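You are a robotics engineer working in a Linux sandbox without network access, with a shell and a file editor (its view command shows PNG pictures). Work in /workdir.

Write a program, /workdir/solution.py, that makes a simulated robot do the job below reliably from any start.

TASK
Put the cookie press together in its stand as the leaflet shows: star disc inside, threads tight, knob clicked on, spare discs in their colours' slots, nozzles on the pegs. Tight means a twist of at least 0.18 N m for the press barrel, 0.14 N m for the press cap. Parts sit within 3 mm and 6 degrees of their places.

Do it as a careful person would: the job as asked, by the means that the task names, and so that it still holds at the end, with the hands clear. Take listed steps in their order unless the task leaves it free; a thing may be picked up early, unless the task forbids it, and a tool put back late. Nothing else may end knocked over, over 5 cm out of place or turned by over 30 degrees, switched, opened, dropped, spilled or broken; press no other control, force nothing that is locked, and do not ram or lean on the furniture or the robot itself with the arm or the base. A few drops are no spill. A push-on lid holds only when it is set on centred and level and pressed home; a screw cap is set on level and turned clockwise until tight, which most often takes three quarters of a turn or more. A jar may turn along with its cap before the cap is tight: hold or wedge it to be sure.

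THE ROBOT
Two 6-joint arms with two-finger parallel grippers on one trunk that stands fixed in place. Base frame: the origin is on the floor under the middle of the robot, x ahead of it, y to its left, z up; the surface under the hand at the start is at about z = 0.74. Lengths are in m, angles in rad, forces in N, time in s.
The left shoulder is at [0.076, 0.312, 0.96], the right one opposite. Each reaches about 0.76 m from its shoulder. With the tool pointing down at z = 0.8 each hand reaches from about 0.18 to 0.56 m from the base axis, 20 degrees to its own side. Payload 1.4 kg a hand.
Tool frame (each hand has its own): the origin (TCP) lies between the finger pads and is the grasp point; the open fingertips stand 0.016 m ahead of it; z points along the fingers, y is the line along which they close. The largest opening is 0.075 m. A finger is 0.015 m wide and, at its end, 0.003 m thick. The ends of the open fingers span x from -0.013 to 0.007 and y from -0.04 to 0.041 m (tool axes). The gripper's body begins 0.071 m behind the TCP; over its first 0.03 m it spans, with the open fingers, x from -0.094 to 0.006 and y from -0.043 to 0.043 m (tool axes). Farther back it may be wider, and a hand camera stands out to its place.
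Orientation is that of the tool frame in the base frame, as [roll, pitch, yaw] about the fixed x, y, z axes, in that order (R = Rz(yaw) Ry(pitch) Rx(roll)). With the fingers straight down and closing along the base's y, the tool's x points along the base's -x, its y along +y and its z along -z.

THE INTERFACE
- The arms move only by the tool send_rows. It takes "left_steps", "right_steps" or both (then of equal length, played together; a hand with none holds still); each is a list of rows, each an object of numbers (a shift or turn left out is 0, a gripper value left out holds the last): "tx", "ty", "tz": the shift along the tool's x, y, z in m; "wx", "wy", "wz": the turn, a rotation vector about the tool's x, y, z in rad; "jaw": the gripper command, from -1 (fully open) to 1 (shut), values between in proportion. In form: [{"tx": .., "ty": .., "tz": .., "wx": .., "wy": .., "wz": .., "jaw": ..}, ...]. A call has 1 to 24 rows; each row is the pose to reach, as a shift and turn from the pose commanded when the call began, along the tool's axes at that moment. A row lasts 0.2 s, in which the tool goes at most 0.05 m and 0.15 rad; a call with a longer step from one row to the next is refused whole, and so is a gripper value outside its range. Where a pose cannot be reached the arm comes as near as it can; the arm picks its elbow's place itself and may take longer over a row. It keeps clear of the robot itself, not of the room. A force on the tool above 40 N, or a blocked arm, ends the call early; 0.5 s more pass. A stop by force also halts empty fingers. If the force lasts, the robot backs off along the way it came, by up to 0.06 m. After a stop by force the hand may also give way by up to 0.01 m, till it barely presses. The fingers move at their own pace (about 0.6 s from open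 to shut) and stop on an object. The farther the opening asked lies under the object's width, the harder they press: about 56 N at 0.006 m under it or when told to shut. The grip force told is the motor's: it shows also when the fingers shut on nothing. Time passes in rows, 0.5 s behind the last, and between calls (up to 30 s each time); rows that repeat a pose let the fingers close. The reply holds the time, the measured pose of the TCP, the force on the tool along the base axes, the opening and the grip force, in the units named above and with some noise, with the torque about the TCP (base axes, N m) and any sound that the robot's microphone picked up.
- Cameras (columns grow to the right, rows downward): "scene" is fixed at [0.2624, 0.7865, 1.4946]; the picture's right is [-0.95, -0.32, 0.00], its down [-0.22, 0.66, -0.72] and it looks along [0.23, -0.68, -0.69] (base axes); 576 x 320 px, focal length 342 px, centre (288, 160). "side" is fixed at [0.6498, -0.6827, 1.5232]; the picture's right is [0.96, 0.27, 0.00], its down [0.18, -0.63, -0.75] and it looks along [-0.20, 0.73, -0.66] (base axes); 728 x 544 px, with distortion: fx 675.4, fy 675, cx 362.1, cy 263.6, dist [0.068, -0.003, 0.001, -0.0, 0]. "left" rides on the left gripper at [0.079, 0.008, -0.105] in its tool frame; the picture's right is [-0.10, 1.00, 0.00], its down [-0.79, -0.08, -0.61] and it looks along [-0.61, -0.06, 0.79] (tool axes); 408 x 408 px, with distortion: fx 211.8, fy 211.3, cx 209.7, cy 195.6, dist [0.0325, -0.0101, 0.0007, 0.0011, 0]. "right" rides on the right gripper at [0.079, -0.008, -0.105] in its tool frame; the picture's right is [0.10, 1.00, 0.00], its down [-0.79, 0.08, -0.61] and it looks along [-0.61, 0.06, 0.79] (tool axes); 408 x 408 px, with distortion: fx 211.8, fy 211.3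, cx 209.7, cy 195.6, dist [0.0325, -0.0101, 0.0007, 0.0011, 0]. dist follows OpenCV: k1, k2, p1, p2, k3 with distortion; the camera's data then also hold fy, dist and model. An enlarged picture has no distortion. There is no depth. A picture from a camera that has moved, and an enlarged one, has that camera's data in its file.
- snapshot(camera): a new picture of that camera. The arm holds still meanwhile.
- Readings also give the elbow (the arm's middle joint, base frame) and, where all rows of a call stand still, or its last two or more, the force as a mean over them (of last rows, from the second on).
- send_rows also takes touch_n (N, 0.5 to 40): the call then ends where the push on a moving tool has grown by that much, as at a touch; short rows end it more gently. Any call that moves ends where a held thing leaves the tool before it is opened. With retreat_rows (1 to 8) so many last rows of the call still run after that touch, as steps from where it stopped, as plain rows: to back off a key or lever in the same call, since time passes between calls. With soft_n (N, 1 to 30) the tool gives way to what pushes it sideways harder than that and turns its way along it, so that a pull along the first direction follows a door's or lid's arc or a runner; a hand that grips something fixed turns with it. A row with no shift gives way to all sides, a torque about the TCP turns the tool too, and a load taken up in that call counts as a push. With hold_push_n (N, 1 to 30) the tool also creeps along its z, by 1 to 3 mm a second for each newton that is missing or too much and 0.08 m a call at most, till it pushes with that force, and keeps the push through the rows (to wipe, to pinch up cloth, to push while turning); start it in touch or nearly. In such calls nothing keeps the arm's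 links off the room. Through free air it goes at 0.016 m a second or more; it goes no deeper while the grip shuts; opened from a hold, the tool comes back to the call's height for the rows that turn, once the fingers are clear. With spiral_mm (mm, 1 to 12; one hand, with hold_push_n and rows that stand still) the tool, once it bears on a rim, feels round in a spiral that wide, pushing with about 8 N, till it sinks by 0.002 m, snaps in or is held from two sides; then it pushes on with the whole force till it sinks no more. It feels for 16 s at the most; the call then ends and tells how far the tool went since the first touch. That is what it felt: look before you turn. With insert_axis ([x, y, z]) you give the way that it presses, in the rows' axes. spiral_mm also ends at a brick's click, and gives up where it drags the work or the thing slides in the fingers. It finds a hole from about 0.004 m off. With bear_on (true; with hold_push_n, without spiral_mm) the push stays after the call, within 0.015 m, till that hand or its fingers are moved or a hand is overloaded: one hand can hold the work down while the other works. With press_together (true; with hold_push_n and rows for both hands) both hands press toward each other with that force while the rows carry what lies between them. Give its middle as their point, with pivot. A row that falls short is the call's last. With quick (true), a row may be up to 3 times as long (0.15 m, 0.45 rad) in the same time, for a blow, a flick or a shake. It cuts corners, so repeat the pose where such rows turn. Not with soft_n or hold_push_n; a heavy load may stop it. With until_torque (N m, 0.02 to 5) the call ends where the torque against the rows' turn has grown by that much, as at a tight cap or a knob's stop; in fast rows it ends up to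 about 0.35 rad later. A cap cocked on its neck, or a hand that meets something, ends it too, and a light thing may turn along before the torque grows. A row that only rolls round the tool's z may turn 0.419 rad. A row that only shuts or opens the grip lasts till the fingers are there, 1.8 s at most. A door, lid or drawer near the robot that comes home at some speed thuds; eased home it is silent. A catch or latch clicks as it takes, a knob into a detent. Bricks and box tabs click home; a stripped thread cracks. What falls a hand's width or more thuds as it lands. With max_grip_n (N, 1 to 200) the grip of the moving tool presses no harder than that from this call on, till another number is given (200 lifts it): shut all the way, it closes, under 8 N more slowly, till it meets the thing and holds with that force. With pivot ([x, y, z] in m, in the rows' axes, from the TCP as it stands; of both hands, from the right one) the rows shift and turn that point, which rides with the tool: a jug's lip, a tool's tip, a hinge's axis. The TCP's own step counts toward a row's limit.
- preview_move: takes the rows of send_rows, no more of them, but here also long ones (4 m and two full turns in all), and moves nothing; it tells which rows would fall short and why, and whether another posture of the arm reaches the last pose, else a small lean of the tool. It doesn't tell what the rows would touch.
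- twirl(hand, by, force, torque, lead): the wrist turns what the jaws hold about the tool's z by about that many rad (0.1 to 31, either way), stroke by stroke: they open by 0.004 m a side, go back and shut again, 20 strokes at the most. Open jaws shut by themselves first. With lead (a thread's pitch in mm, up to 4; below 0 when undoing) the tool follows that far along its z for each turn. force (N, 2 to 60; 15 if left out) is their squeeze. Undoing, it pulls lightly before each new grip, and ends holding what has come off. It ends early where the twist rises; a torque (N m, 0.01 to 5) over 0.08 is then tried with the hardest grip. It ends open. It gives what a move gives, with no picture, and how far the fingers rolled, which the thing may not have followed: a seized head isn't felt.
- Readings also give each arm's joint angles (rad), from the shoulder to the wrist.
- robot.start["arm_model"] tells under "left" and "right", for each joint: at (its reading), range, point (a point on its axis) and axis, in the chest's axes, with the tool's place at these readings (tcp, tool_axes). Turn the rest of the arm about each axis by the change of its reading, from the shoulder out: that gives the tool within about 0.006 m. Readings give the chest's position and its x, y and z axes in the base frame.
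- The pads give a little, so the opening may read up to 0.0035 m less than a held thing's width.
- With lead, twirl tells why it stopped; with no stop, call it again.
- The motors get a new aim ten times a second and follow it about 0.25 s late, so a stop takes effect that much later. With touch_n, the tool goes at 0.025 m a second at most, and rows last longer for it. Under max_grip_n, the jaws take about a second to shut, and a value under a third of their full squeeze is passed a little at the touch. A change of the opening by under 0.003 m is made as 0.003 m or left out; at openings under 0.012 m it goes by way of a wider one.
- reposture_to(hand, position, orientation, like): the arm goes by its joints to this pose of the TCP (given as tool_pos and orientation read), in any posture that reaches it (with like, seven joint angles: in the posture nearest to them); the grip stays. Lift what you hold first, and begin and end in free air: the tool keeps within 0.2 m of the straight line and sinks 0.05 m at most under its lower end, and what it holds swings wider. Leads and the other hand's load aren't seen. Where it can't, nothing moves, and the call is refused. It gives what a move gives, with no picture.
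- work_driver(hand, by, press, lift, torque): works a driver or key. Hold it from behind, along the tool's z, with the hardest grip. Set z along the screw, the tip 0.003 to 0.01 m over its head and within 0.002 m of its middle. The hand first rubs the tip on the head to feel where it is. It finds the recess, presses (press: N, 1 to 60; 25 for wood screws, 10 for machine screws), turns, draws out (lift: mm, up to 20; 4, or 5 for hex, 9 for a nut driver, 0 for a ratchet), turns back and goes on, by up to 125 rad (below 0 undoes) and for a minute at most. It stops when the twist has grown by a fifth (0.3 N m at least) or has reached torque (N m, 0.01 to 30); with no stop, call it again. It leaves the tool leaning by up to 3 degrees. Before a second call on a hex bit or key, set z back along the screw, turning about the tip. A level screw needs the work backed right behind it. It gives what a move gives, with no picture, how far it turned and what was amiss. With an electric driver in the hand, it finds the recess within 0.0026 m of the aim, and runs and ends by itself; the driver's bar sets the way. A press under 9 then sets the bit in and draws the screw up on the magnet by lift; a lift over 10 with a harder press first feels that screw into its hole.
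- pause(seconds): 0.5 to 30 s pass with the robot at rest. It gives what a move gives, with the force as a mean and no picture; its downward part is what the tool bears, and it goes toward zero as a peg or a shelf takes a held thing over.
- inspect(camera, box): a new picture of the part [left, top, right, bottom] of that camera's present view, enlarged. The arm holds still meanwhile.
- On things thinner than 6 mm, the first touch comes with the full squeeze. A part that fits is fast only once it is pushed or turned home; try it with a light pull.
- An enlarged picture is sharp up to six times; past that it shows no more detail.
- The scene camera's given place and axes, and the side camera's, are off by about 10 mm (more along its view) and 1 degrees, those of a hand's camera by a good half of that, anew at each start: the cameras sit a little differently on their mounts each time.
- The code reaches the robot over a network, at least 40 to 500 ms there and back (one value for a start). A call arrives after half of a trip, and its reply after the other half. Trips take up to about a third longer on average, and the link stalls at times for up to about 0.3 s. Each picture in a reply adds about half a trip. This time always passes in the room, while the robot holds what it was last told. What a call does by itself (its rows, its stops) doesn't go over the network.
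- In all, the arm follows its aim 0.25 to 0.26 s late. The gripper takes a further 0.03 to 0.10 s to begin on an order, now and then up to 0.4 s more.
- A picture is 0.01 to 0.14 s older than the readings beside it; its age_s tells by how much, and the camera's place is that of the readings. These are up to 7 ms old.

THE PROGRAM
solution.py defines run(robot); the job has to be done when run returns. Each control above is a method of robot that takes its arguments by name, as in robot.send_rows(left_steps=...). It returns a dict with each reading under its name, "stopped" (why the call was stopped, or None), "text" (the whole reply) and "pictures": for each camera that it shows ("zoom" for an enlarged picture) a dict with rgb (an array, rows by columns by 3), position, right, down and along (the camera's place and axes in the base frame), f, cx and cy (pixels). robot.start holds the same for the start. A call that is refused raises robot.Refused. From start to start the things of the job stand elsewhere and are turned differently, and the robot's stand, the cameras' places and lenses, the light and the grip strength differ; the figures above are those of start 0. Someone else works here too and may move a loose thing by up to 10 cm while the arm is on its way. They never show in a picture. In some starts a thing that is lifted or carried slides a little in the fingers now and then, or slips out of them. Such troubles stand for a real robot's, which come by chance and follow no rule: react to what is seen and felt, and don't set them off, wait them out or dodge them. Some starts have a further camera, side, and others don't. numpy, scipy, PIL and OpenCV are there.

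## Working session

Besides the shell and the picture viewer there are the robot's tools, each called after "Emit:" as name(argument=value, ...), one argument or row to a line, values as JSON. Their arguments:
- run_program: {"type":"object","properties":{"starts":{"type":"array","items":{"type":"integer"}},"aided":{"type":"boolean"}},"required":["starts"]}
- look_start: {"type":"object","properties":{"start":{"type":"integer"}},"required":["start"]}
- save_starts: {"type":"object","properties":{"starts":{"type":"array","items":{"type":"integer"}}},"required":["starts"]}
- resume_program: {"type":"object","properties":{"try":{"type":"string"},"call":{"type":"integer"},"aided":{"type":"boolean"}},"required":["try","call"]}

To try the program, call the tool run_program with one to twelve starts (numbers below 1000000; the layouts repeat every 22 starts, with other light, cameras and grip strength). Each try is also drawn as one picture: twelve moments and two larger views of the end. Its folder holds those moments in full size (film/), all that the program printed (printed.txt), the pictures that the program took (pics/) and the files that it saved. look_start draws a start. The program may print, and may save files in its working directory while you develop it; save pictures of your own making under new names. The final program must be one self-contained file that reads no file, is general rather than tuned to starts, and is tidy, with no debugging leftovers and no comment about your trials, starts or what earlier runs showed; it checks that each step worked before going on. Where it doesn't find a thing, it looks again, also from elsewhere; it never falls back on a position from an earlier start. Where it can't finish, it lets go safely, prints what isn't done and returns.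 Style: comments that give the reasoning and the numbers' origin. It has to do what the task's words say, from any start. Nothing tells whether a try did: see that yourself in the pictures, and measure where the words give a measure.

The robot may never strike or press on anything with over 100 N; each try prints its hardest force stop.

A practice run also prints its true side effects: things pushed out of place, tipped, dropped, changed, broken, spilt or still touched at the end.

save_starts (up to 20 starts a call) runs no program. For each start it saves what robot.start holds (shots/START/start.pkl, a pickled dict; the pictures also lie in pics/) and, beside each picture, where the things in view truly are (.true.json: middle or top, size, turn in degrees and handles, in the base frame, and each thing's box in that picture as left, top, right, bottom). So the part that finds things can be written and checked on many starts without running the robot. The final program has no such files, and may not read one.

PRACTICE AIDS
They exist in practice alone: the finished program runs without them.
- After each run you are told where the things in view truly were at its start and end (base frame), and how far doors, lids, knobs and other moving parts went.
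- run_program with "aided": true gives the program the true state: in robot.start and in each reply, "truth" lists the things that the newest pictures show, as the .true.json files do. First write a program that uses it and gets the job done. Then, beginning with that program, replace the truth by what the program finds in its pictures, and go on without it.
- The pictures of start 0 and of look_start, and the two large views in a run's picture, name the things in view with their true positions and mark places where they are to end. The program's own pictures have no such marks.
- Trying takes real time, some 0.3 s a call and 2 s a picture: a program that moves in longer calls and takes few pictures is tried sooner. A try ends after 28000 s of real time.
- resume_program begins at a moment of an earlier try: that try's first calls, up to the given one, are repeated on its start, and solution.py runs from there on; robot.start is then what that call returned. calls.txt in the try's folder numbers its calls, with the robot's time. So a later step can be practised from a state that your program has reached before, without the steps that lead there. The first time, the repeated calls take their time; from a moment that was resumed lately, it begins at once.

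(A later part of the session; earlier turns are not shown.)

Emit:
run_program(
  starts=[22,24],
  aided=true,
)

```text
start 22: the program ran to its end; ended at 1035 s after 726 calls; force stops 0; side effects: press barrel is still touched; picture: runs/032_start22/film.png
truly, at the start (base frame, m): cookie press stand middle [0.466, 0.108, 0.756], turned 25.0 degrees; six-sided press ring middle [0.439, 0.327, 0.76], turned -178.0 degrees; star disc middle [0.485, -0.21, 0.761], turned 106.0 degrees; heart disc middle [0.535, -0.21, 0.773], turned 86.0 degrees; flower disc middle [0.615, -0.216, 0.773], turned 86.0 degrees; bar disc middle [0.575, -0.213, 0.773], turned 86.0 degrees; press plunger middle [0.606, -0.061, 0.806], turned 175.0 degrees; icing nozzle middle [0.444, 0.449, 0.771], turned 94.0 degrees; icing nozzle middle [0.534, 0.353, 0.771], turned -140.0 degrees; icing nozzle middle [0.495, 0.415, 0.771], turned -91.0 degrees; press barrel middle [0.568, 0.479, 0.774], turned -144.0 degrees; press cap middle [0.622, 0.326, 0.758], turned 102.0 degrees; press knob middle [0.467, -0.107, 0.763], turned 100.0 degrees; striped tea towel middle [0.57, -0.38, 0.763], its own corners [[0.57, -0.412, 0.741], [0.68, -0.32, 0.749], [0.567, -0.325, 0.779], [0.414, -0.469, 0.741]], 21% lying open; plain drying board middle [0.518, 0.378, 0.745], turned -86.0 degrees
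truly, at the end (base frame, m): cookie press stand middle [0.466, 0.108, 0.756], turned 25.0 degrees; six-sided press ring middle [0.466, 0.109, 0.768], turned 145.0 degrees; star disc middle [0.466, 0.109, 0.762], turned -174.0 degrees; heart disc middle [0.533, 0.176, 0.782], turned -155.0 degrees; flower disc middle [0.544, 0.145, 0.782], turned 25.0 degrees; bar disc middle [0.558, 0.115, 0.782], turned -156.0 degrees; press plunger middle [0.606, -0.061, 0.806], turned 175.0 degrees; icing nozzle middle [0.379, 0.043, 0.779], turned 44.0 degrees; icing nozzle middle [0.42, 0.061, 0.779], turned -180.0 degrees; icing nozzle middle [0.378, 0.096, 0.779], turned -139.0 degrees; press barrel middle [0.598, 0.345, 0.924], turned 177.0 degrees; press cap middle [0.622, 0.326, 0.758], turned 102.0 degrees; press knob middle [0.465, -0.106, 0.763], turned 100.0 degrees; plain drying board middle [0.518, 0.378, 0.745], turned -86.0 degrees; cookie press leaflet middle [0.797, 0.1, 0.873], turned -91.0 degrees
Setback: no free way for the right arm
Setback: no free way for the left arm
t(step)
    ~~~~~~~~^^^^^^
  File "solution.py", line 2060, in fit
    self.insert(name)
    ~~~~~~~~~~~^^^^^^
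  File "solution.py", line 2026, in insert
    arm = self.bring(goal)
  File "solution.py", line 1998, in bring
    self.hands.show_barrel(arm)
    ~~~~~~~~~~~~~~~~~~~~~~^^^^^
  File "solution.py", line 1815, in show_barrel
    self.bench.go(arm, free[((sights @ np.transpose(seen_from)).max(1) + np.abs(sights[:, 2])).argmin()])
                            ~~~~~~~~~~~~~~~~~~~~~~~~~~~~~~~~~~~~~~~~~~~~~~~~~~~~~~~~~~~~~~~~~~~~~~~~~^^
ValueError: attempt to get argmin of an empty sequence

start 24: the program ran to its end; ended at 1360 s after 1266 calls; force stops 0; side effects: none; picture: runs/032_start24/film.png
truly, at the start (base frame, m): cookie press stand middle [0.438, 0.05, 0.756], turned 15.0 degrees; six-sided press ring middle [0.473, 0.301, 0.76], turned 95.0 degrees; star disc middle [0.451, -0.26, 0.761], turned 102.0 degrees; heart disc middle [0.501, -0.264, 0.773], turned 82.0 degrees; flower disc middle [0.58, -0.275, 0.773], turned 82.0 degrees; bar disc middle [0.541, -0.269, 0.773], turned 82.0 degrees; press plunger middle [0.624, -0.146, 0.806], turned 73.0 degrees; icing nozzle middle [0.48, 0.369, 0.771], turned -22.0 degrees; icing nozzle middle [0.58, 0.34, 0.771], turned 65.0 degrees; icing nozzle middle [0.525, 0.404, 0.771], turned 83.0 degrees; press barrel middle [0.622, 0.409, 0.774], turned 163.0 degrees; press cap middle [0.583, 0.272, 0.758], turned -86.0 degrees; press knob middle [0.614, -0.302, 0.763], turned 90.0 degrees; plain drying board middle [0.537, 0.352, 0.745], turned -97.0 degrees; striped tea towel middle [0.57, -0.43, 0.763], its own corners [[0.57, -0.462, 0.741], [0.68, -0.37, 0.749], [0.567, -0.375, 0.779], [0.414, -0.519, 0.741]], 21% lying open
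truly, at the end (base frame, m): cookie press stand middle [0.438, 0.05, 0.756], turned 15.0 degrees; six-sided press ring middle [0.438, 0.05, 0.768], turned 71.0 degrees; star disc middle [0.437, 0.051, 0.762], turned 162.0 degrees; heart disc middle [0.513, 0.103, 0.781], turned 15.0 degrees; flower disc middle [0.522, 0.072, 0.782], turned -165.0 degrees; bar disc middle [0.532, 0.041, 0.782], turned 15.0 degrees; press plunger middle [0.438, 0.051, 0.819], turned 103.0 degrees; icing nozzle middle [0.348, 0.053, 0.779], turned -64.0 degrees; icing nozzle middle [0.386, 0.012, 0.779], turned 26.0 degrees; icing nozzle middle [0.342, 0.001, 0.779], turned 34.0 degrees; press barrel middle [0.438, 0.05, 0.805], turned 39.0 degrees; press cap middle [0.438, 0.05, 0.844], turned -108.0 degrees; press knob middle [0.438, 0.051, 0.877], turned 150.0 degrees; plain drying board middle [0.537, 0.352, 0.745], turned -97.0 degrees; striped tea towel middle [0.57, -0.43, 0.763], its own corners [[0.57, -0.462, 0.741], [0.68, -0.37, 0.749], [0.567, -0.375, 0.779], [0.414, -0.519, 0.741]], 21% lying open; slotted drying board middle [0.528, -0.212, 0.752], turned -98.0 degrees
The cookie press is put together.
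```

```bash
cd /workdir; cat > dev/k.sh <<'E'
#!/bin/bash
# k.sh RUN [START]: key lines
for d in /workdir/runs/$(printf %03d $1)_start${2:-*}; do echo "== $d"; grep -h 'plan\|SETBACK\|INSERTED\|SCREWED\|<<\|real\|Error\|sweep' $d/log.txt | grep -v 'plan [a-z ]* [0-9.]* ([^ ]*)$' | sed 's/ | stand.*//; s/<FrameSummary file solution.py, line//g; s/\(INSERTED [a-z]* nozzle [^]]*\]\).*/\1/; s/ [0-9]*s\]/]/' | cut -c1-${W:-200}; done
E
chmod +x dev/k.sh; dev/k.sh 32; grep -h 'arrow\|found barrel' runs/032_start22/log.txt | grep -v '0.0 0.0'
```

```text
== /workdir/runs/032_start22
[107] plan red disc 0.2716 R2/180 (0.52,0.18,t90)
[172] INSERTED red disc [ 1.4 0.5 0. -0. -0. 0.6] heart [0.533, 0.176, 0.781] y-155 t90
[173] plan blue disc 2.2775 R47/-60 L2/180 (0.54,0.15,t90)
[192] plan blue disc 1.4299 L2/180 (0.54,0.15,t90)
[258] INSERTED blue disc [-1.2 0. -0.4 0. 0. 0.3] flower [0.544, 0.145, 0.781] y25 t90
[259] plan green disc 0.2542 R2/180 (0.55,0.12,t90)
[308] INSERTED green disc [-1.4 -0.7 -0.5 -0.1 -0.1 -0.6] bar disc [0.558, 0.115, 0.781] y-156 t90
[309] plan first nozzle 0.0405 L25/15 (0.41,0.06,t0)
[356] INSERTED first nozzle [-1.2 0.1 -0. -0. 0.4 -0. ]
[357] plan second nozzle 0.029 L25/15 (0.37,0.04,t0)
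[416] INSERTED second nozzle [-1.2 0.8 0. -0.3 0.1 0. ]
[417] plan third nozzle 0.0294 L25/15 (0.37,0.10,t0)
[469] INSERTED third nozzle [ 1.1 -1. 0.2 0.2 -0.1 -0. ]
[470] plan ring 0.0333 L58/15 (0.46,0.11,t0)
[536] INSERTED ring [0.5 0.5 0.1 0.1 0.3 0.8] ring [0.466, 0.109, 0.768] y145 t0
[537] plan star disc 1.6117 R47/30 (0.46,0.11,t0)
[582] INSERTED star disc [-0.2 1. -0.1 0.5 -0.2 -0. ] star disc [0.466, 0.109, 0.762] y-174 t0
[583] plan barrel 0.6269 L48/-60 (0.46,0.11,t0)
[606] SETBACK barrel no free way for the right arm [ 1717 in watch>,  1206 in go>,  1199 in route>]
[676] SETBACK barrel no free way for the left arm [ 1815 in show_barrel>,  1206 in go>,  1199 in route>]
ValueError: attempt to get argmin of an empty sequence
[726] real 1804 in calls 1449
== /workdir/runs/032_start24
[104] plan red disc 0.1685 R2/180 (0.50,0.10,t90)
[159] INSERTED red disc [-1.5 -1. -0.2 -0.1 -0. 0.7] heart [0.513, 0.104, 0.781] y15 t90
[160] plan blue disc 0.191 R2/180 (0.51,0.07,t90)
[213] INSERTED blue disc [-0.7 -1.1 -0.3 -0.4 -0.1 0.2] flower [0.522, 0.072, 0.782] y-165 t90
[214] plan green disc 0.1517 R2/180 (0.52,0.04,t90)
[266] INSERTED green disc [ 1. 0.4 -0.7 0.1 0. 0.3] bar disc [0.532, 0.041, 0.781] y15 t90
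[267] plan first nozzle 0.0773 L25/15 (0.37,0.01,t0)
[330] INSERTED first nozzle [-0.4 0.7 -0.2 -0.5 -0.6 -0. ]
[331] plan second nozzle 0.0376 L25/15 (0.33,-0.00,t0)
[378] INSERTED second nozzle [-0.6 0.9 0.2 -0.3 -0.2 -0. ]
[379] plan third nozzle 0.0284 L25/15 (0.33,0.05,t0)
[431] INSERTED third nozzle [-1. 0.1 -0.2 -0.6 -0.2 -0. ]
[432] plan ring 0.0346 L58/15 (0.42,0.04,t0)
[483] INSERTED ring [ 0.6 0.4 -0.1 0.5 0.2 0.1] ring [0.438, 0.051, 0.768] y75 t0
[484] plan star disc 0.369 R47/0 (0.42,0.04,t0)
[540] INSERTED star disc [-0.3 0.3 -0.5 -1.1 -2. -0. ] star disc [0.438, 0.05, 0.762] y164 t0
[541] plan barrel 0.4033 L48/-52 (0.42,0.04,t0)
[607] INSERTED barrel [-0.6 -1. 6.2 0.3 -0.1 0. ] barrel [0.437, 0.049, 0.811] y48 t0
[607] sweep 0.5928 left 29 15.0929
[788] SCREWED barrel [ 0.1 -0.2 0. 0. -0. 0. ] barrel [0.438, 0.05, 0.805] y40 t0
[789] plan plunger 0.185 R9/30 (0.42,0.04,t0)
[882] INSERTED plunger [-0.2 -0.3 0.3 0.1 -0.3 0. ] plunger [0.438, 0.05, 0.82] y103 t0
[883] plan cap 0.1117 L58/15 (0.42,0.04,t0)
[953] INSERTED cap [-0.2 -0.4 6.1 -0. 0.2 -0. ] cap [0.438, 0.05, 0.85] y-107 t0
[953] sweep 0.5991 left 29 7.5931
[1134] SCREWED cap [ 0. -0. -0. 0. -0.2 0. ] cap [0.438, 0.05, 0.844] y-108 t0
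[1135] plan knob 0.1445 R38/30 (0.42,0.05,t0)
[1200]    << send_rows heard: snap
[1208] INSERTED knob [ 0.3 -0.1 0.1 1. -1.5 0. ] knob [0.438, 0.051, 0.877] y150 t0
[1266] real 2634 in calls 2378
[106 156s] found barrel 0.6661 [561.7 481.3 772.8] [ 4.3 -9. -0. ]
[106 156s] arrow 0.2754 0.1867
[106 156s] arrow 0.2559 0.4724
[604 729s] arrow 0.3408 0.1627
[676 930s] arrow 0.262 0.1829
[726 1035s] arrow 0.1198 0.2386
```

View /workdir/runs/032_start24/film.png

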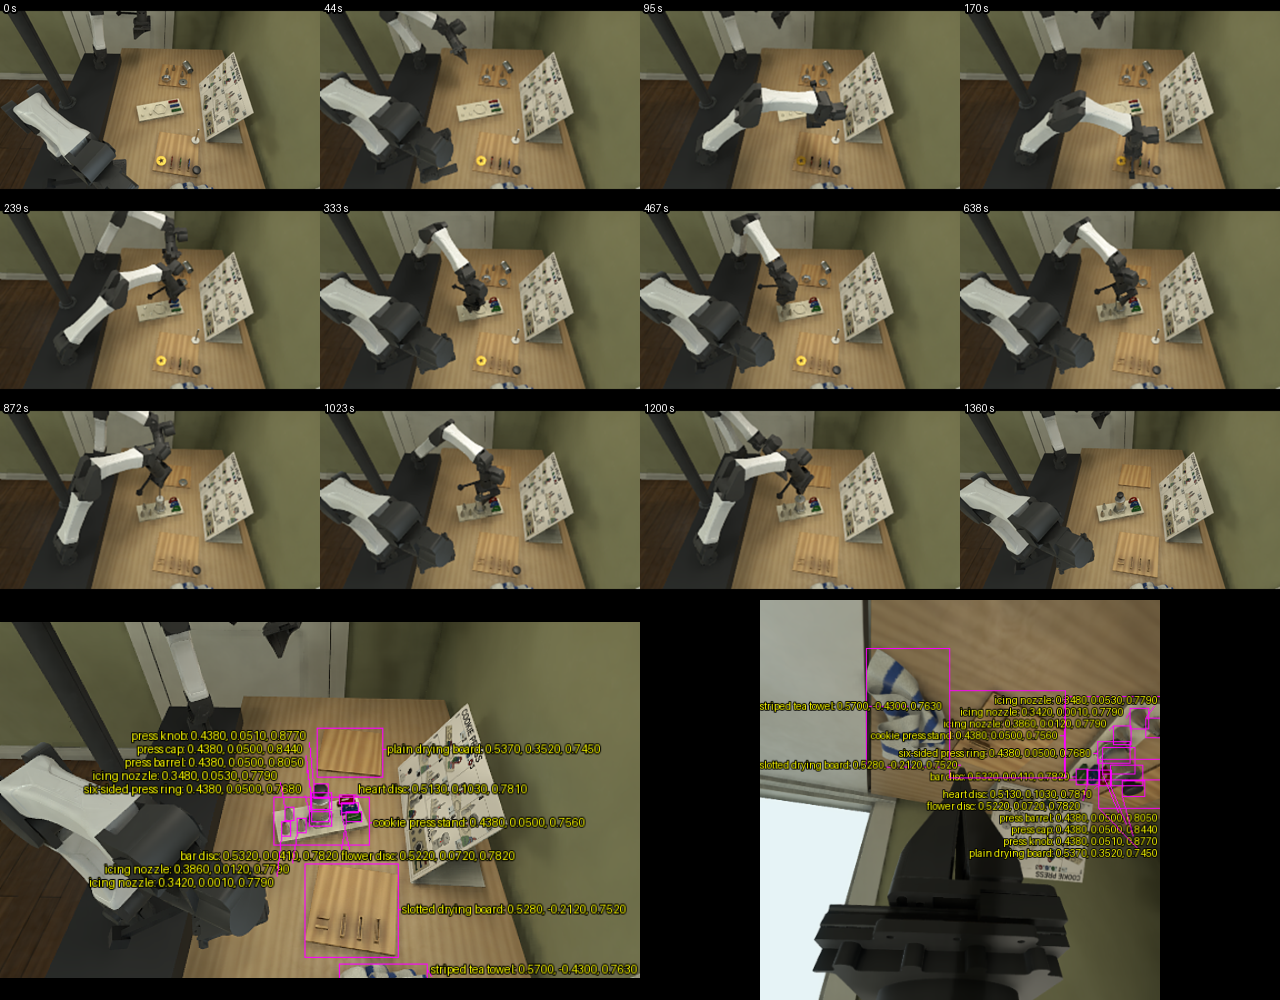

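```bash
cd /workdir; ls; wc -l src/*.py
```

```text
dev
pics
runs
shots
solution.py
src
start0
   119 src/00_head.py
   212 src/10_shapes.py
    86 src/15_parts.py
   224 src/20_vision.py
   379 src/30_arm.py
    86 src/35_kinds.py
   122 src/40_bench.py
   103 src/45_calibration.py
   194 src/50_survey.py
   139 src/60_planner.py
    66 src/65_eyes.py
   186 src/70_hands.py
   200 src/80_job.py
  2116 total
```

```bash
cd /workdir; cat src/00_head.py src/30_arm.py src/35_kinds.py
```

```text
"""Put the cookie press together in its stand, in the order of the leaflet."""
import itertools
from collections import Counter
from contextlib import suppress
from dataclasses import dataclass
from functools import cached_property

import cv2
import numpy as np
from scipy.optimize import least_squares
from scipy.sparse.csgraph import dijkstra
from scipy.spatial import ConvexHull
from scipy.spatial.transform import Rotation

MM = 1e-3
DEG = np.pi / 180
TABLE = 0.74  # height of the table top, from the robot's description
UP = np.array([0.0, 0.0, 1.0])


class Setback(Exception):
    """A step did not work out; it may be worth another go."""


# --------------------------------------------------------------------------
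# Poses. All are 4x4 matrices, and all helpers also take stacks of them.
# --------------------------------------------------------------------------

def unit(v):
    return v / np.maximum(np.linalg.norm(v, axis=-1, keepdims=True), 1e-12)


def dot(a, b):
    return np.einsum("...i,...i", a, b)


def shift(x=0.0, y=0.0, z=0.0):
    pose = np.tile(np.eye(4), np.broadcast(x, y, z).shape + (1, 1))
    pose[..., 0, 3], pose[..., 1, 3], pose[..., 2, 3] = x, y, z
    return pose


def plane_turn(i, j, angle):
    pose = np.tile(np.eye(4), np.shape(angle) + (1, 1))
    pose[..., i, i] = pose[..., j, j] = np.cos(angle)
    pose[..., j, i] = np.sin(angle)
    pose[..., i, j] = -np.sin(angle)
    return pose


def rx(angle):
    return plane_turn(1, 2, angle)


def ry(angle):
    return plane_turn(2, 0, angle)


def rz(angle):
    return plane_turn(0, 1, angle)


def inverse(pose):
    return np.linalg.inv(pose)


def rotate(pose, vectors):
    return vectors @ np.swapaxes(pose[..., :3, :3], -1, -2)


def carry(pose, points):
    """Points given in a pose's frame, in the frame that the pose is in."""
    points = np.asarray(points, float)
    origin = pose[..., :3, 3] if points.ndim == 1 else pose[..., None, :3, 3]
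    return rotate(pose, points) + origin


def nudge(pose, step):
    """The pose shifted by step[:3] and turned about its origin by step[3:]."""
    step = np.asarray(step, float)
    turn = Rotation.from_rotvec(step[..., 3:]).as_matrix()
    moved = np.broadcast_to(pose, np.broadcast_shapes(pose.shape, turn.shape[:-2] + (4, 4))).copy()
    moved[..., :3, :3] = turn @ pose[..., :3, :3]
    moved[..., :3, 3] += step[..., :3]
    return moved


def step_between(start, end):
    """The step that nudges one pose onto another."""
    turn = Rotation.from_matrix(end[..., :3, :3] @ np.swapaxes(start[..., :3, :3], -1, -2))
    return np.concatenate([end[..., :3, 3] - start[..., :3, 3], turn.as_rotvec()], axis=-1)


def about(pivot):
    """Matrix from a step that turns about a pivot to the same step about the origin."""
    matrix = np.eye(6)
    matrix[:3, 3:] = np.cross(np.eye(3), pivot)
    return matrix


def swing(a, b):
    """Rotation vector of the shortest turn from direction a to direction b."""
    axis = np.cross(a, b)
    return unit(axis) * np.arctan2(np.linalg.norm(axis, axis=-1), dot(a, b))[..., None]


def angle_between(a, b):
    return np.arccos(np.clip(dot(unit(a), unit(b)), -1, 1))


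def heading(pose):
    return np.arctan2(pose[..., 1, 0], pose[..., 0, 0])


def spread(across, height, tilt, spin):
    """Standard deviations of a pose, from millimetres and degrees."""
    return np.array([across * MM, across * MM, height * MM, tilt * DEG, tilt * DEG, spin * DEG])


# --------------------------------------------------------------------------
# The arms.
# --------------------------------------------------------------------------

JOINTS = [0, 1, 3, 4, 5, 6]  # the readings hold a dummy third joint
# Link lengths as in robot.start["arm_model"], with the arm stretched ahead.
SHOULDER, UPPER_ARM, FOREARM, WRIST = 0.02, 0.264, (0.245, 0.06), 0.0741
FLANGE = shift(0.1662, 0, -0.044) @ ry(np.pi / 2)
STIFFNESS = np.array([80.0, 80, 80, 10, 10, 10])  # N m/rad: force read per lag
# How far friction keeps each moving joint behind its aim: as a rule, and at most.
FRICTION = np.array([0.11, 0.62, 0.45, 0.27, 0.2, 0.2]) * DEG
MOST_FRICTION = np.array([0.45, 1.2, 1.1, 0.9, 0.7, 0.7]) * DEG
FLEX = 0.4 * MM  # m/N by which a pressing hand is read lower than it is
OPEN, EMPTY = 0.075, 0.5 * MM  # the widest opening, and less than a held disc reads
PADS = np.array([0, 0, 10 * MM])  # where the fingers touch a part, in the tool's frame
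# Postures that hold a camera 0.4 m over the table's near edge, looking ahead and down.
# At the outer one an arm is out of the other's way.
INNER_LOOKOUT, OUTER_LOOKOUT = np.radians([(34, 0, 84, 81, 102, 50), (-29, -5, 88, 80, 75, -36)])


def finger_shape(side):
    """A finger about its pad: a 12 mm tip that widens backward and thickens."""
    sections = [(16, -7, 0, 2.5), (-12, -34, 0, 7), (-40, -62, 1, 19), (-54, -96, 2, 27), (-78, -96, 2, 30)]
    rings = [[(x, side * y, z) for x in (6.5, back) for y in (inner, outer)]
             for z, back, inner, outer in sections]
    return Shape([Solid(a + b) for a, b in zip(rings, rings[1:])])


def finger_outline(width):
    """Both fingers' silhouette as the hand's own camera sees it."""
    corners = np.array([(6, 24, -50), (6, 6.5, -12), (6, 2, 16), (6, 0, 16), (-6, 0, 16), (-45, 1, -24)])
    rows = []
    for side in (-1, 1):
        line = (corners + (0, width / MM / 2, 0)) * (1, side, 1)
        for a, b, count in zip(line, line[1:], (10, 14, 4, 8, 16)):
            points = strew(a, b, np.linalg.norm(b - a) / count)
            rows.append(edge_rows(points, unit(b - a), np.eye(3)[0], np.eye(3)[0]))
    return Shape([prism(rectangle(1, 1), 0, 1)], rows)


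FINGERS = {side: finger_shape(side) for side in (-1, 1)}
PALM = Shape([prism(rectangle(102, 92, -45), -96, -68), turned([(31, -205), (31, -96)], x=-44),
              prism(rectangle(24, 36, -85), -115, -96),
              prism(rectangle(90, 26, 30), -127, -114),  # the camera's stalk
              Solid([(85 + x, y, -115 + z) for x, z in polygon(21, 8) for y in (-23, 23)])])
WRIST_MOTOR = Shape([turned([(34, 30), (34, 100)], x=74), prism(rectangle(80, 76, 5), -36, 75)])
FOREARM_TUBE = Shape([Solid([(x, y, z + dz) for x, z in ((-30, 0), (60, 60), (245, 60))
                             for y, dz in polygon(38, 8)])])
UPPER_TUBE = Shape([turned([(45, 0), (45, 300)])])


def hand_at(tool, width):
    return [*(Thing("finger", FINGERS[side], tool @ shift(y=side * width / 2)) for side in (-1, 1)),
            Thing("palm", PALM, tool)]


class Kinematics:
    """Where a hand truly is, given its joint readings.

    The readings are off by a shift and turn of the arm's foot, an offset in
    each joint and the links' sag; the camera sits a little off on its mount.
    `errors` holds all these; they are fitted to sightings of the stand.
    """

    DOUBT = np.r_[spread(15, 15, 0.5, 0.5), np.array([1.5, 2, 2, 4, 4, 5]) * DEG,
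                  np.full(4, 0.6 * DEG), spread(0.4, 0.4, 0.5, 0.5)]

    def __init__(self, model, chest):
        self.mount = np.eye(4)  # the camera in the tool's frame
        self.foot = shift(*model["point"][0][:2]) @ shift(*chest)
        self.sense = np.sign(model["axis"][0][2])  # the arms mirror each other
        self.limits = np.array(model["range"])[JOINTS]
        self.set_errors(np.zeros(len(self.DOUBT)))

    def set_errors(self, errors):
        self.errors = errors
        self.skew = nudge(np.eye(4), errors[16:])
        self.trim(np.eye(4))

    def trim(self, correction):
        """Correct what the model leaves unexplained, for postures near the present one."""
        self.base = correction @ nudge(self.foot, self.errors[:6]) @ inverse(self.foot)

    def chain(self, q):
        """Frames of the upper arm, forearm, wrist and tool, as they are read."""
        q = np.moveaxis(q, -1, 0)
        upper = self.foot @ rz(self.sense * q[0]) @ shift(SHOULDER) @ ry(q[1])
        fore = upper @ shift(z=UPPER_ARM) @ ry(q[2] - np.pi / 2)
        wrist = fore @ shift(FOREARM[0], 0, FOREARM[1]) @ ry(q[3])
        tool = wrist @ shift(WRIST) @ rz(self.sense * (np.pi / 2 - q[4])) @ rx(self.sense * q[5]) @ FLANGE
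        return upper, fore, wrist, tool

    def unchain(self, tool):
        """The readings, elbow up, at which the tool is read at a pose, or NaN."""
        hand = inverse(self.foot) @ tool @ inverse(FLANGE)
        x, y, z = np.moveaxis(hand[..., :3, 3], -1, 0)
        slew = np.arctan2(y, x)
        hand = rz(-slew) @ hand
        pitch = np.arctan2(-hand[..., 2, 0], hand[..., 0, 0])
        out, up = np.hypot(x, y) - SHOULDER - WRIST * np.cos(pitch), z + WRIST * np.sin(pitch)
        forearm = np.hypot(*FOREARM)
        cosine = (out ** 2 + up ** 2 - UPPER_ARM ** 2 - forearm ** 2) / (2 * UPPER_ARM * forearm)
        bend = np.arccos(np.where(np.abs(cosine) < 1, cosine, np.nan))
        shoulder = np.arctan2(out, up) - np.arctan2(forearm * np.sin(bend), UPPER_ARM + forearm * np.cos(bend))
        elbow = bend + np.arctan2(FOREARM[1], FOREARM[0])
        return np.stack([self.sense * slew, shoulder, elbow, pitch - shoulder - elbow + np.pi / 2,
                         np.pi / 2 - self.sense * np.arcsin(hand[..., 1, 0].clip(-1, 1)),
                         self.sense * np.arctan2(-hand[..., 1, 2], hand[..., 1, 1])], axis=-1)

    def joint_errors(self, q):
        """Offsets, and sag in proportion to the weight's lever about each joint."""
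        fore = q[..., 1] + q[..., 2] - np.pi / 2
        pitch = fore + q[..., 3]
        hand = np.cos(pitch) * (0.6 + 0.4 * np.sin(q[..., 4]))
        elbow = 0.78 * np.cos(fore - 0.24) + 0.22 * hand
        shoulder = np.sin(q[..., 1]) + 0.7 * elbow
        sideways = np.sin(pitch) * np.cos(q[..., 4])
        levers = np.stack([0 * hand, shoulder - 1, elbow - 0.8, hand - 0.4, sideways, 0 * hand], axis=-1)
        return self.errors[6:12] + levers * np.r_[0, self.errors[12:16], 0]

    def links(self, q):
        return [self.base @ frame for frame in self.chain(q + self.joint_errors(q))]

    def tool(self, q):
        return self.links(q)[-1]

    def camera(self, q):
        return self.tool(q) @ self.skew @ self.mount

    def solve(self, tool):
        """The readings at which the tool truly has a pose, or NaN."""
        true = q = self.unchain(inverse(self.base) @ tool)
        for _ in range(3):
            q = true - self.joint_errors(q)
        return q

    def slack(self, q):
        """Angle left to the nearest joint limit or to a stretched elbow."""
        room = np.minimum(q - self.limits[:, 0], self.limits[:, 1] - q).min(-1)
        # The elbow is straight at 0.24 rad; the wrist locks at its fifth joint's ends.
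        room = np.minimum(room, np.minimum(q[..., 2] - 0.5, 1.3 - np.abs(q[..., 4] - np.pi / 2)))
        return np.nan_to_num(room, nan=-1.0)

    def jacobian(self, q, point=(0, 0, 0), as_read=False):
        postures = q + np.vstack([np.zeros(6), 1e-5 * np.eye(6)])
        poses = (self.chain(postures)[-1] if as_read else self.tool(postures)) @ shift(*point)
        return step_between(poses[0], poses[1:]).T * 1e5


def leading(path):
    """The aims that take the joints along a path, against their friction."""
    return path[1:] + (np.diff(path, axis=0) / (0.07 * DEG)).clip(-1, 1) * FRICTION


def camera_pose(picture):
    pose = shift(*picture["position"])
    pose[:3, :3] = Rotation.from_matrix(np.c_[picture["right"], picture["down"], picture["along"]]).as_matrix()
    return pose


class Arm:
    """One arm: its readings, its moves and its camera."""

    def __init__(self, robot, side, readings):
        self.robot, self.side, self.readings = robot, side, readings
        self.picture = robot.start["pictures"][side]
        self.model = Kinematics(robot.start["arm_model"][side], readings["chest position"])
        self.given_mount = inverse(self.model.chain(self.q)[-1]) @ camera_pose(self.picture)
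        self.model.mount = self.given_mount
        self.aim = self.q  # the joint angles last commanded
        self.aim_known = False
        self.lag = np.zeros(6)  # where each joint stands within its friction's slack
        self.held = None  # a Thing, its pose in the tool's frame
        self.sounds = ""

    def reading(self, name):
        return np.array(self.readings[f"{self.side}_{name}"], float)

    def call(self, control, **arguments):
        reply = getattr(self.robot, control)(**arguments)
        self.readings.update(reply)
        self.sounds += reply["text"].partition("heard:")[2]
        return reply

    @property
    def q(self):
        """Joint angles; the tool's position is read more finely than they are."""
        coarse = self.reading("joint angles")[JOINTS]
        rates = self.model.jacobian(coarse, as_read=True)[:3]
        miss = self.reading("tool_pos") - self.model.chain(coarse)[-1][:3, 3]
        return coarse + rates.T @ np.linalg.solve(rates @ rates.T + 0.03 * np.eye(3), miss)

    @property
    def tool(self):
        return self.model.tool(self.q)

    @property
    def width(self):
        return float(self.reading("gripper_width"))

    @property
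    def load(self):
        """The held part, in the base frame."""
        return self.held.at(self.tool @ self.held.pose)

    def body(self, q=None, width=None):
        """The arm's links as things, the fingers first."""
        upper, fore, wrist, tool = self.model.links(self.q if q is None else q)
        return [*hand_at(tool, self.width if width is None else width), Thing("wrist", WRIST_MOTOR, wrist),
                Thing("forearm", FOREARM_TUBE, fore), Thing("upper arm", UPPER_TUBE, upper)]

    def clearance(self, postures, width, obstacles, held=None):
        """Room about the arm in each posture, beyond what its shapes may be off by."""
        upper, fore, wrist, tool = self.model.links(postures)
        groups = [(tool, FINGERS[side], shift(y=side * width / 2), 0) for side in (-1, 1)]
        groups += [(tool, PALM, np.eye(4), 3 * MM), (wrist, WRIST_MOTOR, np.eye(4), 8 * MM),
                   (fore, FOREARM_TUBE, np.eye(4), 8 * MM)]
        groups += [(tool, held.shape, held.pose, 0)] if held else []
        rooms = [room_about(shape, frames @ pose, obstacles) - allowance for frames, shape, pose, allowance in groups]
        # The robot refuses to bring a hand within 70 mm of its upper arm's axis.
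        palm = carry(inverse(upper) @ tool, PALM.corners)
        palm[..., 2] -= palm[..., 2].clip(0, UPPER_ARM)
        return np.min([*rooms, np.linalg.norm(palm, axis=2).min(1) - 70 * MM], axis=0)

    def send(self, aims, width=None, **options):
        """Command one set of joint angles per row. Returns the last reply."""
        if np.isnan(aims).any():
            raise Setback(f"the {self.side} arm is stretched out")
        for first in range(0, len(aims), 24):
            batch = np.array(aims[first:first + 24])
            poses = inverse(self.model.chain(self.aim)[-1]) @ self.model.chain(batch)[-1]
            rows = [dict(zip(("tx", "ty", "tz", "wx", "wy", "wz"), step))
                    for step in step_between(np.eye(4), poses).tolist()]
            if width is not None:
                for row in rows:
                    row["jaw"] = float(np.clip(1 - 2 * width / OPEN, -1, 1))
            reply = self.call("send_rows", **{f"{self.side}_steps": rows}, **options)
            for aim in batch:
                self.aim, self.lag = aim, (self.lag + aim - self.aim).clip(-FRICTION, FRICTION)
            if reply["stopped"] or "out of reach" in reply["text"]:
                self.aim, self.aim_known = self.q, False
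                raise Setback(f"the {self.side} arm was stopped: {reply['stopped'] or 'out of reach'}")
        return reply

    def pin_aim(self):
        """Rows count from the commanded pose, so after a stop set it outright."""
        if not self.aim_known:
            aim = self.q
            pose = self.model.chain(aim)[-1]
            self.call("reposture_to", hand=self.side, position=pose[:3, 3].tolist(),
                      orientation=Rotation.from_matrix(pose[:3, :3]).as_euler("xyz").tolist(),
                      like=np.insert(aim, 2, 0).tolist())
            self.aim, self.aim_known, self.lag = aim, True, np.zeros(6)

    def paced(self, corners, stride):
        """Rows along a joint path, none longer than `stride` (or 3 rad per metre of it)."""
        if np.isnan(corners).any():
            return corners
        fine = np.vstack([corners[:1], *(np.linspace(a, b, 21)[1:] for a, b in zip(corners, corners[1:]))])
        tools = self.model.chain(fine)[-1]
        steps = step_between(tools[:-1], tools[1:])
        lengths = np.max([np.linalg.norm(steps[:, :3], axis=1), np.linalg.norm(steps[:, 3:], axis=1) / 3,
                          np.abs(np.diff(fine, axis=0)).max(1) / 4], axis=0)
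        run = np.r_[0, np.cumsum(lengths + 1e-9)]
        # The soft arm swings after a sudden stop, so the last rows get shorter.
        strides = [min(stride, 4 * MM)]
        while sum(strides) < run[-1]:
            strides.insert(0, min(stride, 2.5 * strides[0]))
        marks = np.cumsum(strides) * run[-1] / sum(strides)
        return np.stack([np.interp(marks, run, joint) for joint in fine.T], axis=1)

    def follow(self, corners, stride, width=None):
        """Run along a joint path through free air."""
        self.pin_aim()
        self.send(self.paced(np.vstack([self.aim, leading(corners)]), stride), width)

    def joint_rates(self):
        """How the joints' aims change with a commanded shift."""
        return np.linalg.inv(self.model.jacobian(self.aim, as_read=True))[:, :3]

    def send_shifts(self, shifts, **options):
        """Command shifts from the present aim, and no turn.

        Commands are resolved to about half a degree, so that any turn jolts
        the joints by millimetres; a plain shift is good to half a millimetre.
        """
        return self.send(self.model.unchain(shift(*np.transpose(shifts)) @ self.model.chain(self.aim)[-1]), **options)

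    def glide(self, offset, point, stride=8 * MM, **options):
        """Move a point of the hand along a straight line."""
        self.pin_aim()
        rates, joint_rates = self.model.jacobian(self.q, point)[:3], self.joint_rates()
        count = int(1.5 * np.linalg.norm(offset) / stride) + 1
        line = np.outer(1 - (1 - np.arange(1, count + 1) / count) ** 1.5, offset)
        shifts = line.copy()
        for _ in range(60):  # grow the commands till they have taken up the friction's slack
            lag = self.lag + shifts @ joint_rates.T
            shifts += 0.5 * (line - (lag - lag.clip(-FRICTION, FRICTION)) @ rates.T)
        return self.send_shifts(line + 0.8 * (shifts - line), **options)  # better short than past

    def miss(self, goal, point):
        """The way from a point of the hand to where it is at a goal pose."""
        return carry(goal, point) - carry(self.tool, point)

    def held_back(self, point):
        """How far something other than the joints' friction keeps a point from its aim."""
        lead = self.aim - self.q
        return self.model.jacobian(self.q, point)[:3] @ (lead - lead.clip(-MOST_FRICTION, MOST_FRICTION))

    def creep(self, goal, point, way, stride=3 * MM, across=1.5 * MM):
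        """Bring a point of the hand to a goal along a line, unless it meets something.

        The friction varies too much to be foreseen, so this goes in short
        steps, each of which mends the last. Returns the distance left.
        """
        nearest, idle = np.inf, 0
        while idle < 6:
            miss, held_back = self.miss(goal, point), self.held_back(point)
            left = miss @ way
            aside = miss - left * way
            off = np.linalg.norm(aside)
            distance = np.hypot(max(left, 0), off)
            nearest, idle = (distance, 0) if distance < nearest - 0.6 * MM else (nearest, idle + 1)
            note("  creep", round(left / MM, 1), aside / MM, held_back / MM)
            if held_back @ way > (3 * MM if idle else 9 * MM) or left < 1 * MM and off < across:
                break
            ahead = min(max(left, 0), max(left / 2, 3 * MM), stride * np.clip(1.5 - off / stride, 0, 1))
            self.glide((ahead + held_back @ way) * way + 0.7 * unit(aside) * max(off - across / 4, 0) - held_back, point)
        return self.miss(goal, point) @ way

    def strain(self, q, push, point):
        """How far ahead to aim the joints, which are springs, to press a point down."""
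        return self.model.jacobian(q, point)[2] * -push / STIFFNESS

    def relax(self):
        """Aim where the arm is, so that it does not spring when the fingers open."""
        self.aim_known = False
        self.pin_aim()

    def grip(self, squeeze):
        self.send([self.aim], 0.0, max_grip_n=squeeze)
        self.send([self.aim] * 2)

    def release(self, opening):
        self.send([self.aim], opening, max_grip_n=200)
        self.held = None

    def field(self):
        """What the camera would show now; for its geometry only."""
        return View(self.picture, self.model.camera(self.q))

    def look(self, points=None, margin=0.0, box=None, others=()):
        """An enlarged picture about some points, or of a box of pixels."""
        whole = self.field()
        if box is None:
            pixels = whole.project(points).clip(0, whole.size)
            half = np.ptp(pixels, axis=0).max() / 2 + margin * whole.scale(points.mean(0))
            half = np.clip(half, whole.size[0] / 10, whole.size[0] / 2.2)
            middle = ((pixels.min(0) + pixels.max(0)) / 2).clip(half, whole.size - half)
            box = np.r_[middle - half, middle + half].clip(0, whole.size[0])
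        picture = self.robot.inspect(camera=self.side, box=[float(edge) for edge in box])["pictures"]["zoom"]
        # The picture's pose is the freshest and finest reading of the arm.
        pose = camera_pose(picture) @ inverse(self.given_mount)
        self.readings[f"{self.side}_tool_pos"] = pose[:3, 3]
        self.readings[f"{self.side}_joint angles"] = np.insert(self.model.unchain(pose), 2, 0)
        return View(picture, self.model.camera(self.q), [*self.body()[:2], self.palm_front(), *others])

    def panorama(self, others):
        """The half of the picture that the fingers leave free, from eight enlarged tiles."""
        size = len(self.picture["rgb"])
        tile = 0.28 * size
        tiles = [self.look(box=(x, y, x + tile, y + tile), others=others)
                 for y in (0, 0.85 * tile) for x in np.linspace(0, 0.999 * size - tile, 4)]
        return stitch(tiles)

    def palm_front(self):
        return Thing("palm", Shape(PALM.solids[:2]), self.tool)


# --------------------------------------------------------------------------
# What is known of each kind of part: how it may lie and how it may be held.
# --------------------------------------------------------------------------

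PLAY = 11 * MM  # how much wider than a part the fingers open


@dataclass(eq=False)
class Grip:
    tool: np.ndarray  # in the part's frame
    width: float
    cost: float = 0.0

    @property
    def opening(self):
        return min(self.width + PLAY, OPEN)


def side_grips(width, height, depth, cost=0.0, leans=(-180, 180)):
    """Grips across the axis; the pads touch `depth` ahead of the TCP, the tips are at 16."""
    return [Grip(shift(z=height * MM) @ ry(np.pi - lean * DEG) @ shift(z=-depth * MM), width * MM, cost)
            for lean in np.arange(*leans, 7.5)]


def end_grip(length, depth, cost=0.0):
    """A grip along the axis, which lies `depth` ahead of the TCP."""
    return Grip(shift(z=length * MM / 2) @ rx(np.pi / 2) @ shift(z=-depth * MM), length * MM, cost)


def upended(thing):
    return thing.at(thing.pose @ shift(*thing.shape.middle) @ rx(np.pi) @ shift(*-thing.shape.middle))


def resting(shape, tilt):
    """The pose of a tilted shape that lies on z = 0 with its middle over the origin."""
    pose = ry(tilt * DEG) @ rz(np.pi / 2) @ shift(*-shape.middle)
    return shift(z=-carry(pose, shape.corners)[:, 2].min()) @ pose


@dataclass(eq=False)
class Kind:
    shape: Shape
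    colours: tuple
    rests: tuple  # tilts at which it comes to rest: the usual ones, then the others
    steady: tuple  # tilts at which it may be set down on the table
    squeeze: float  # N
    grips: list
    sides: int = 36
    reversible: bool = False

    @cached_property
    def turns(self):
        """The turns that leave the part as it is."""
        spins = Thing("spins", self.shape, rz(np.arange(self.sides) * 2 * np.pi / self.sides))
        return np.vstack([spins.pose, upended(spins).pose]) if self.reversible else spins.pose

    def offset(self, part, goal):
        """The shortest step, about its middle, that lays a part on a goal."""
        goals = goal.pose @ self.turns
        turns = swing(part.axis, goals[:, :3, 2]) if self.sides > 6 else step_between(part.pose, goals)[:, 3:]
        return np.r_[goal.middle - part.middle, turns[dot(turns, turns).argmin()]]


def disc_kind(colour):
    grips = [end_grip(2, 23), *side_grips(47, 1, 11.5, 0.1, (-90, 90)), *side_grips(47, 1, 15, 0.6, (0, 1))]
    return Kind(DISC, (colour,), ((0,), (25, 90)), (), 20, grips, reversible=True)


STEEL = ("wood", "grey", "black")  # whatever it mirrors
NOZZLES = ["first nozzle", "second nozzle", "third nozzle"]
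# The big ones come first, since they hide the others. The push fits need a hard squeeze.
KINDS = {
    "barrel": Kind(BARREL, STEEL, ((90,), (0, 76)), (0, 90), 30, side_grips(48, 62, 3) + side_grips(48, 42, 6, 0.1)),
    "plunger": Kind(PLUNGER, STEEL, ((0,), (99,)), (0, 99), 50, side_grips(9, 100, 7) + side_grips(9, 55, 10)),
    "ring": Kind(RING, STEEL, ((0, 180), (90,)), (0,), 25,
                 side_grips(58, 19, 10, 0, (-90, 90)) + side_grips(58, 7, 10, 0, (90, 270)), sides=6),
    "cap": Kind(CAP, STEEL, ((0, 180), (18, 90, 162)), (0,), 25,
                side_grips(58, 12, 9, 0, (-90, 90)) + side_grips(58, 5, 9, 0, (90, 270))),
    "red disc": disc_kind("red"), "green disc": disc_kind("green"), "blue disc": disc_kind("blue"),
    "star disc": disc_kind("yellow"),
    "knob": Kind(KNOB, ("black",), ((0, 180), (58, 90)), (0,), 45, side_grips(38, 18, 5) + side_grips(38, 16, 11, 0.3)),
    **dict.fromkeys(NOZZLES, Kind(NOZZLE, STEEL, ((0,), (106,)), (0, 106), 15,
                                  [*side_grips(25, 13, 10), *side_grips(25, 12, 14, 0.5), end_grip(42, 12, 1.5)])),
}
```

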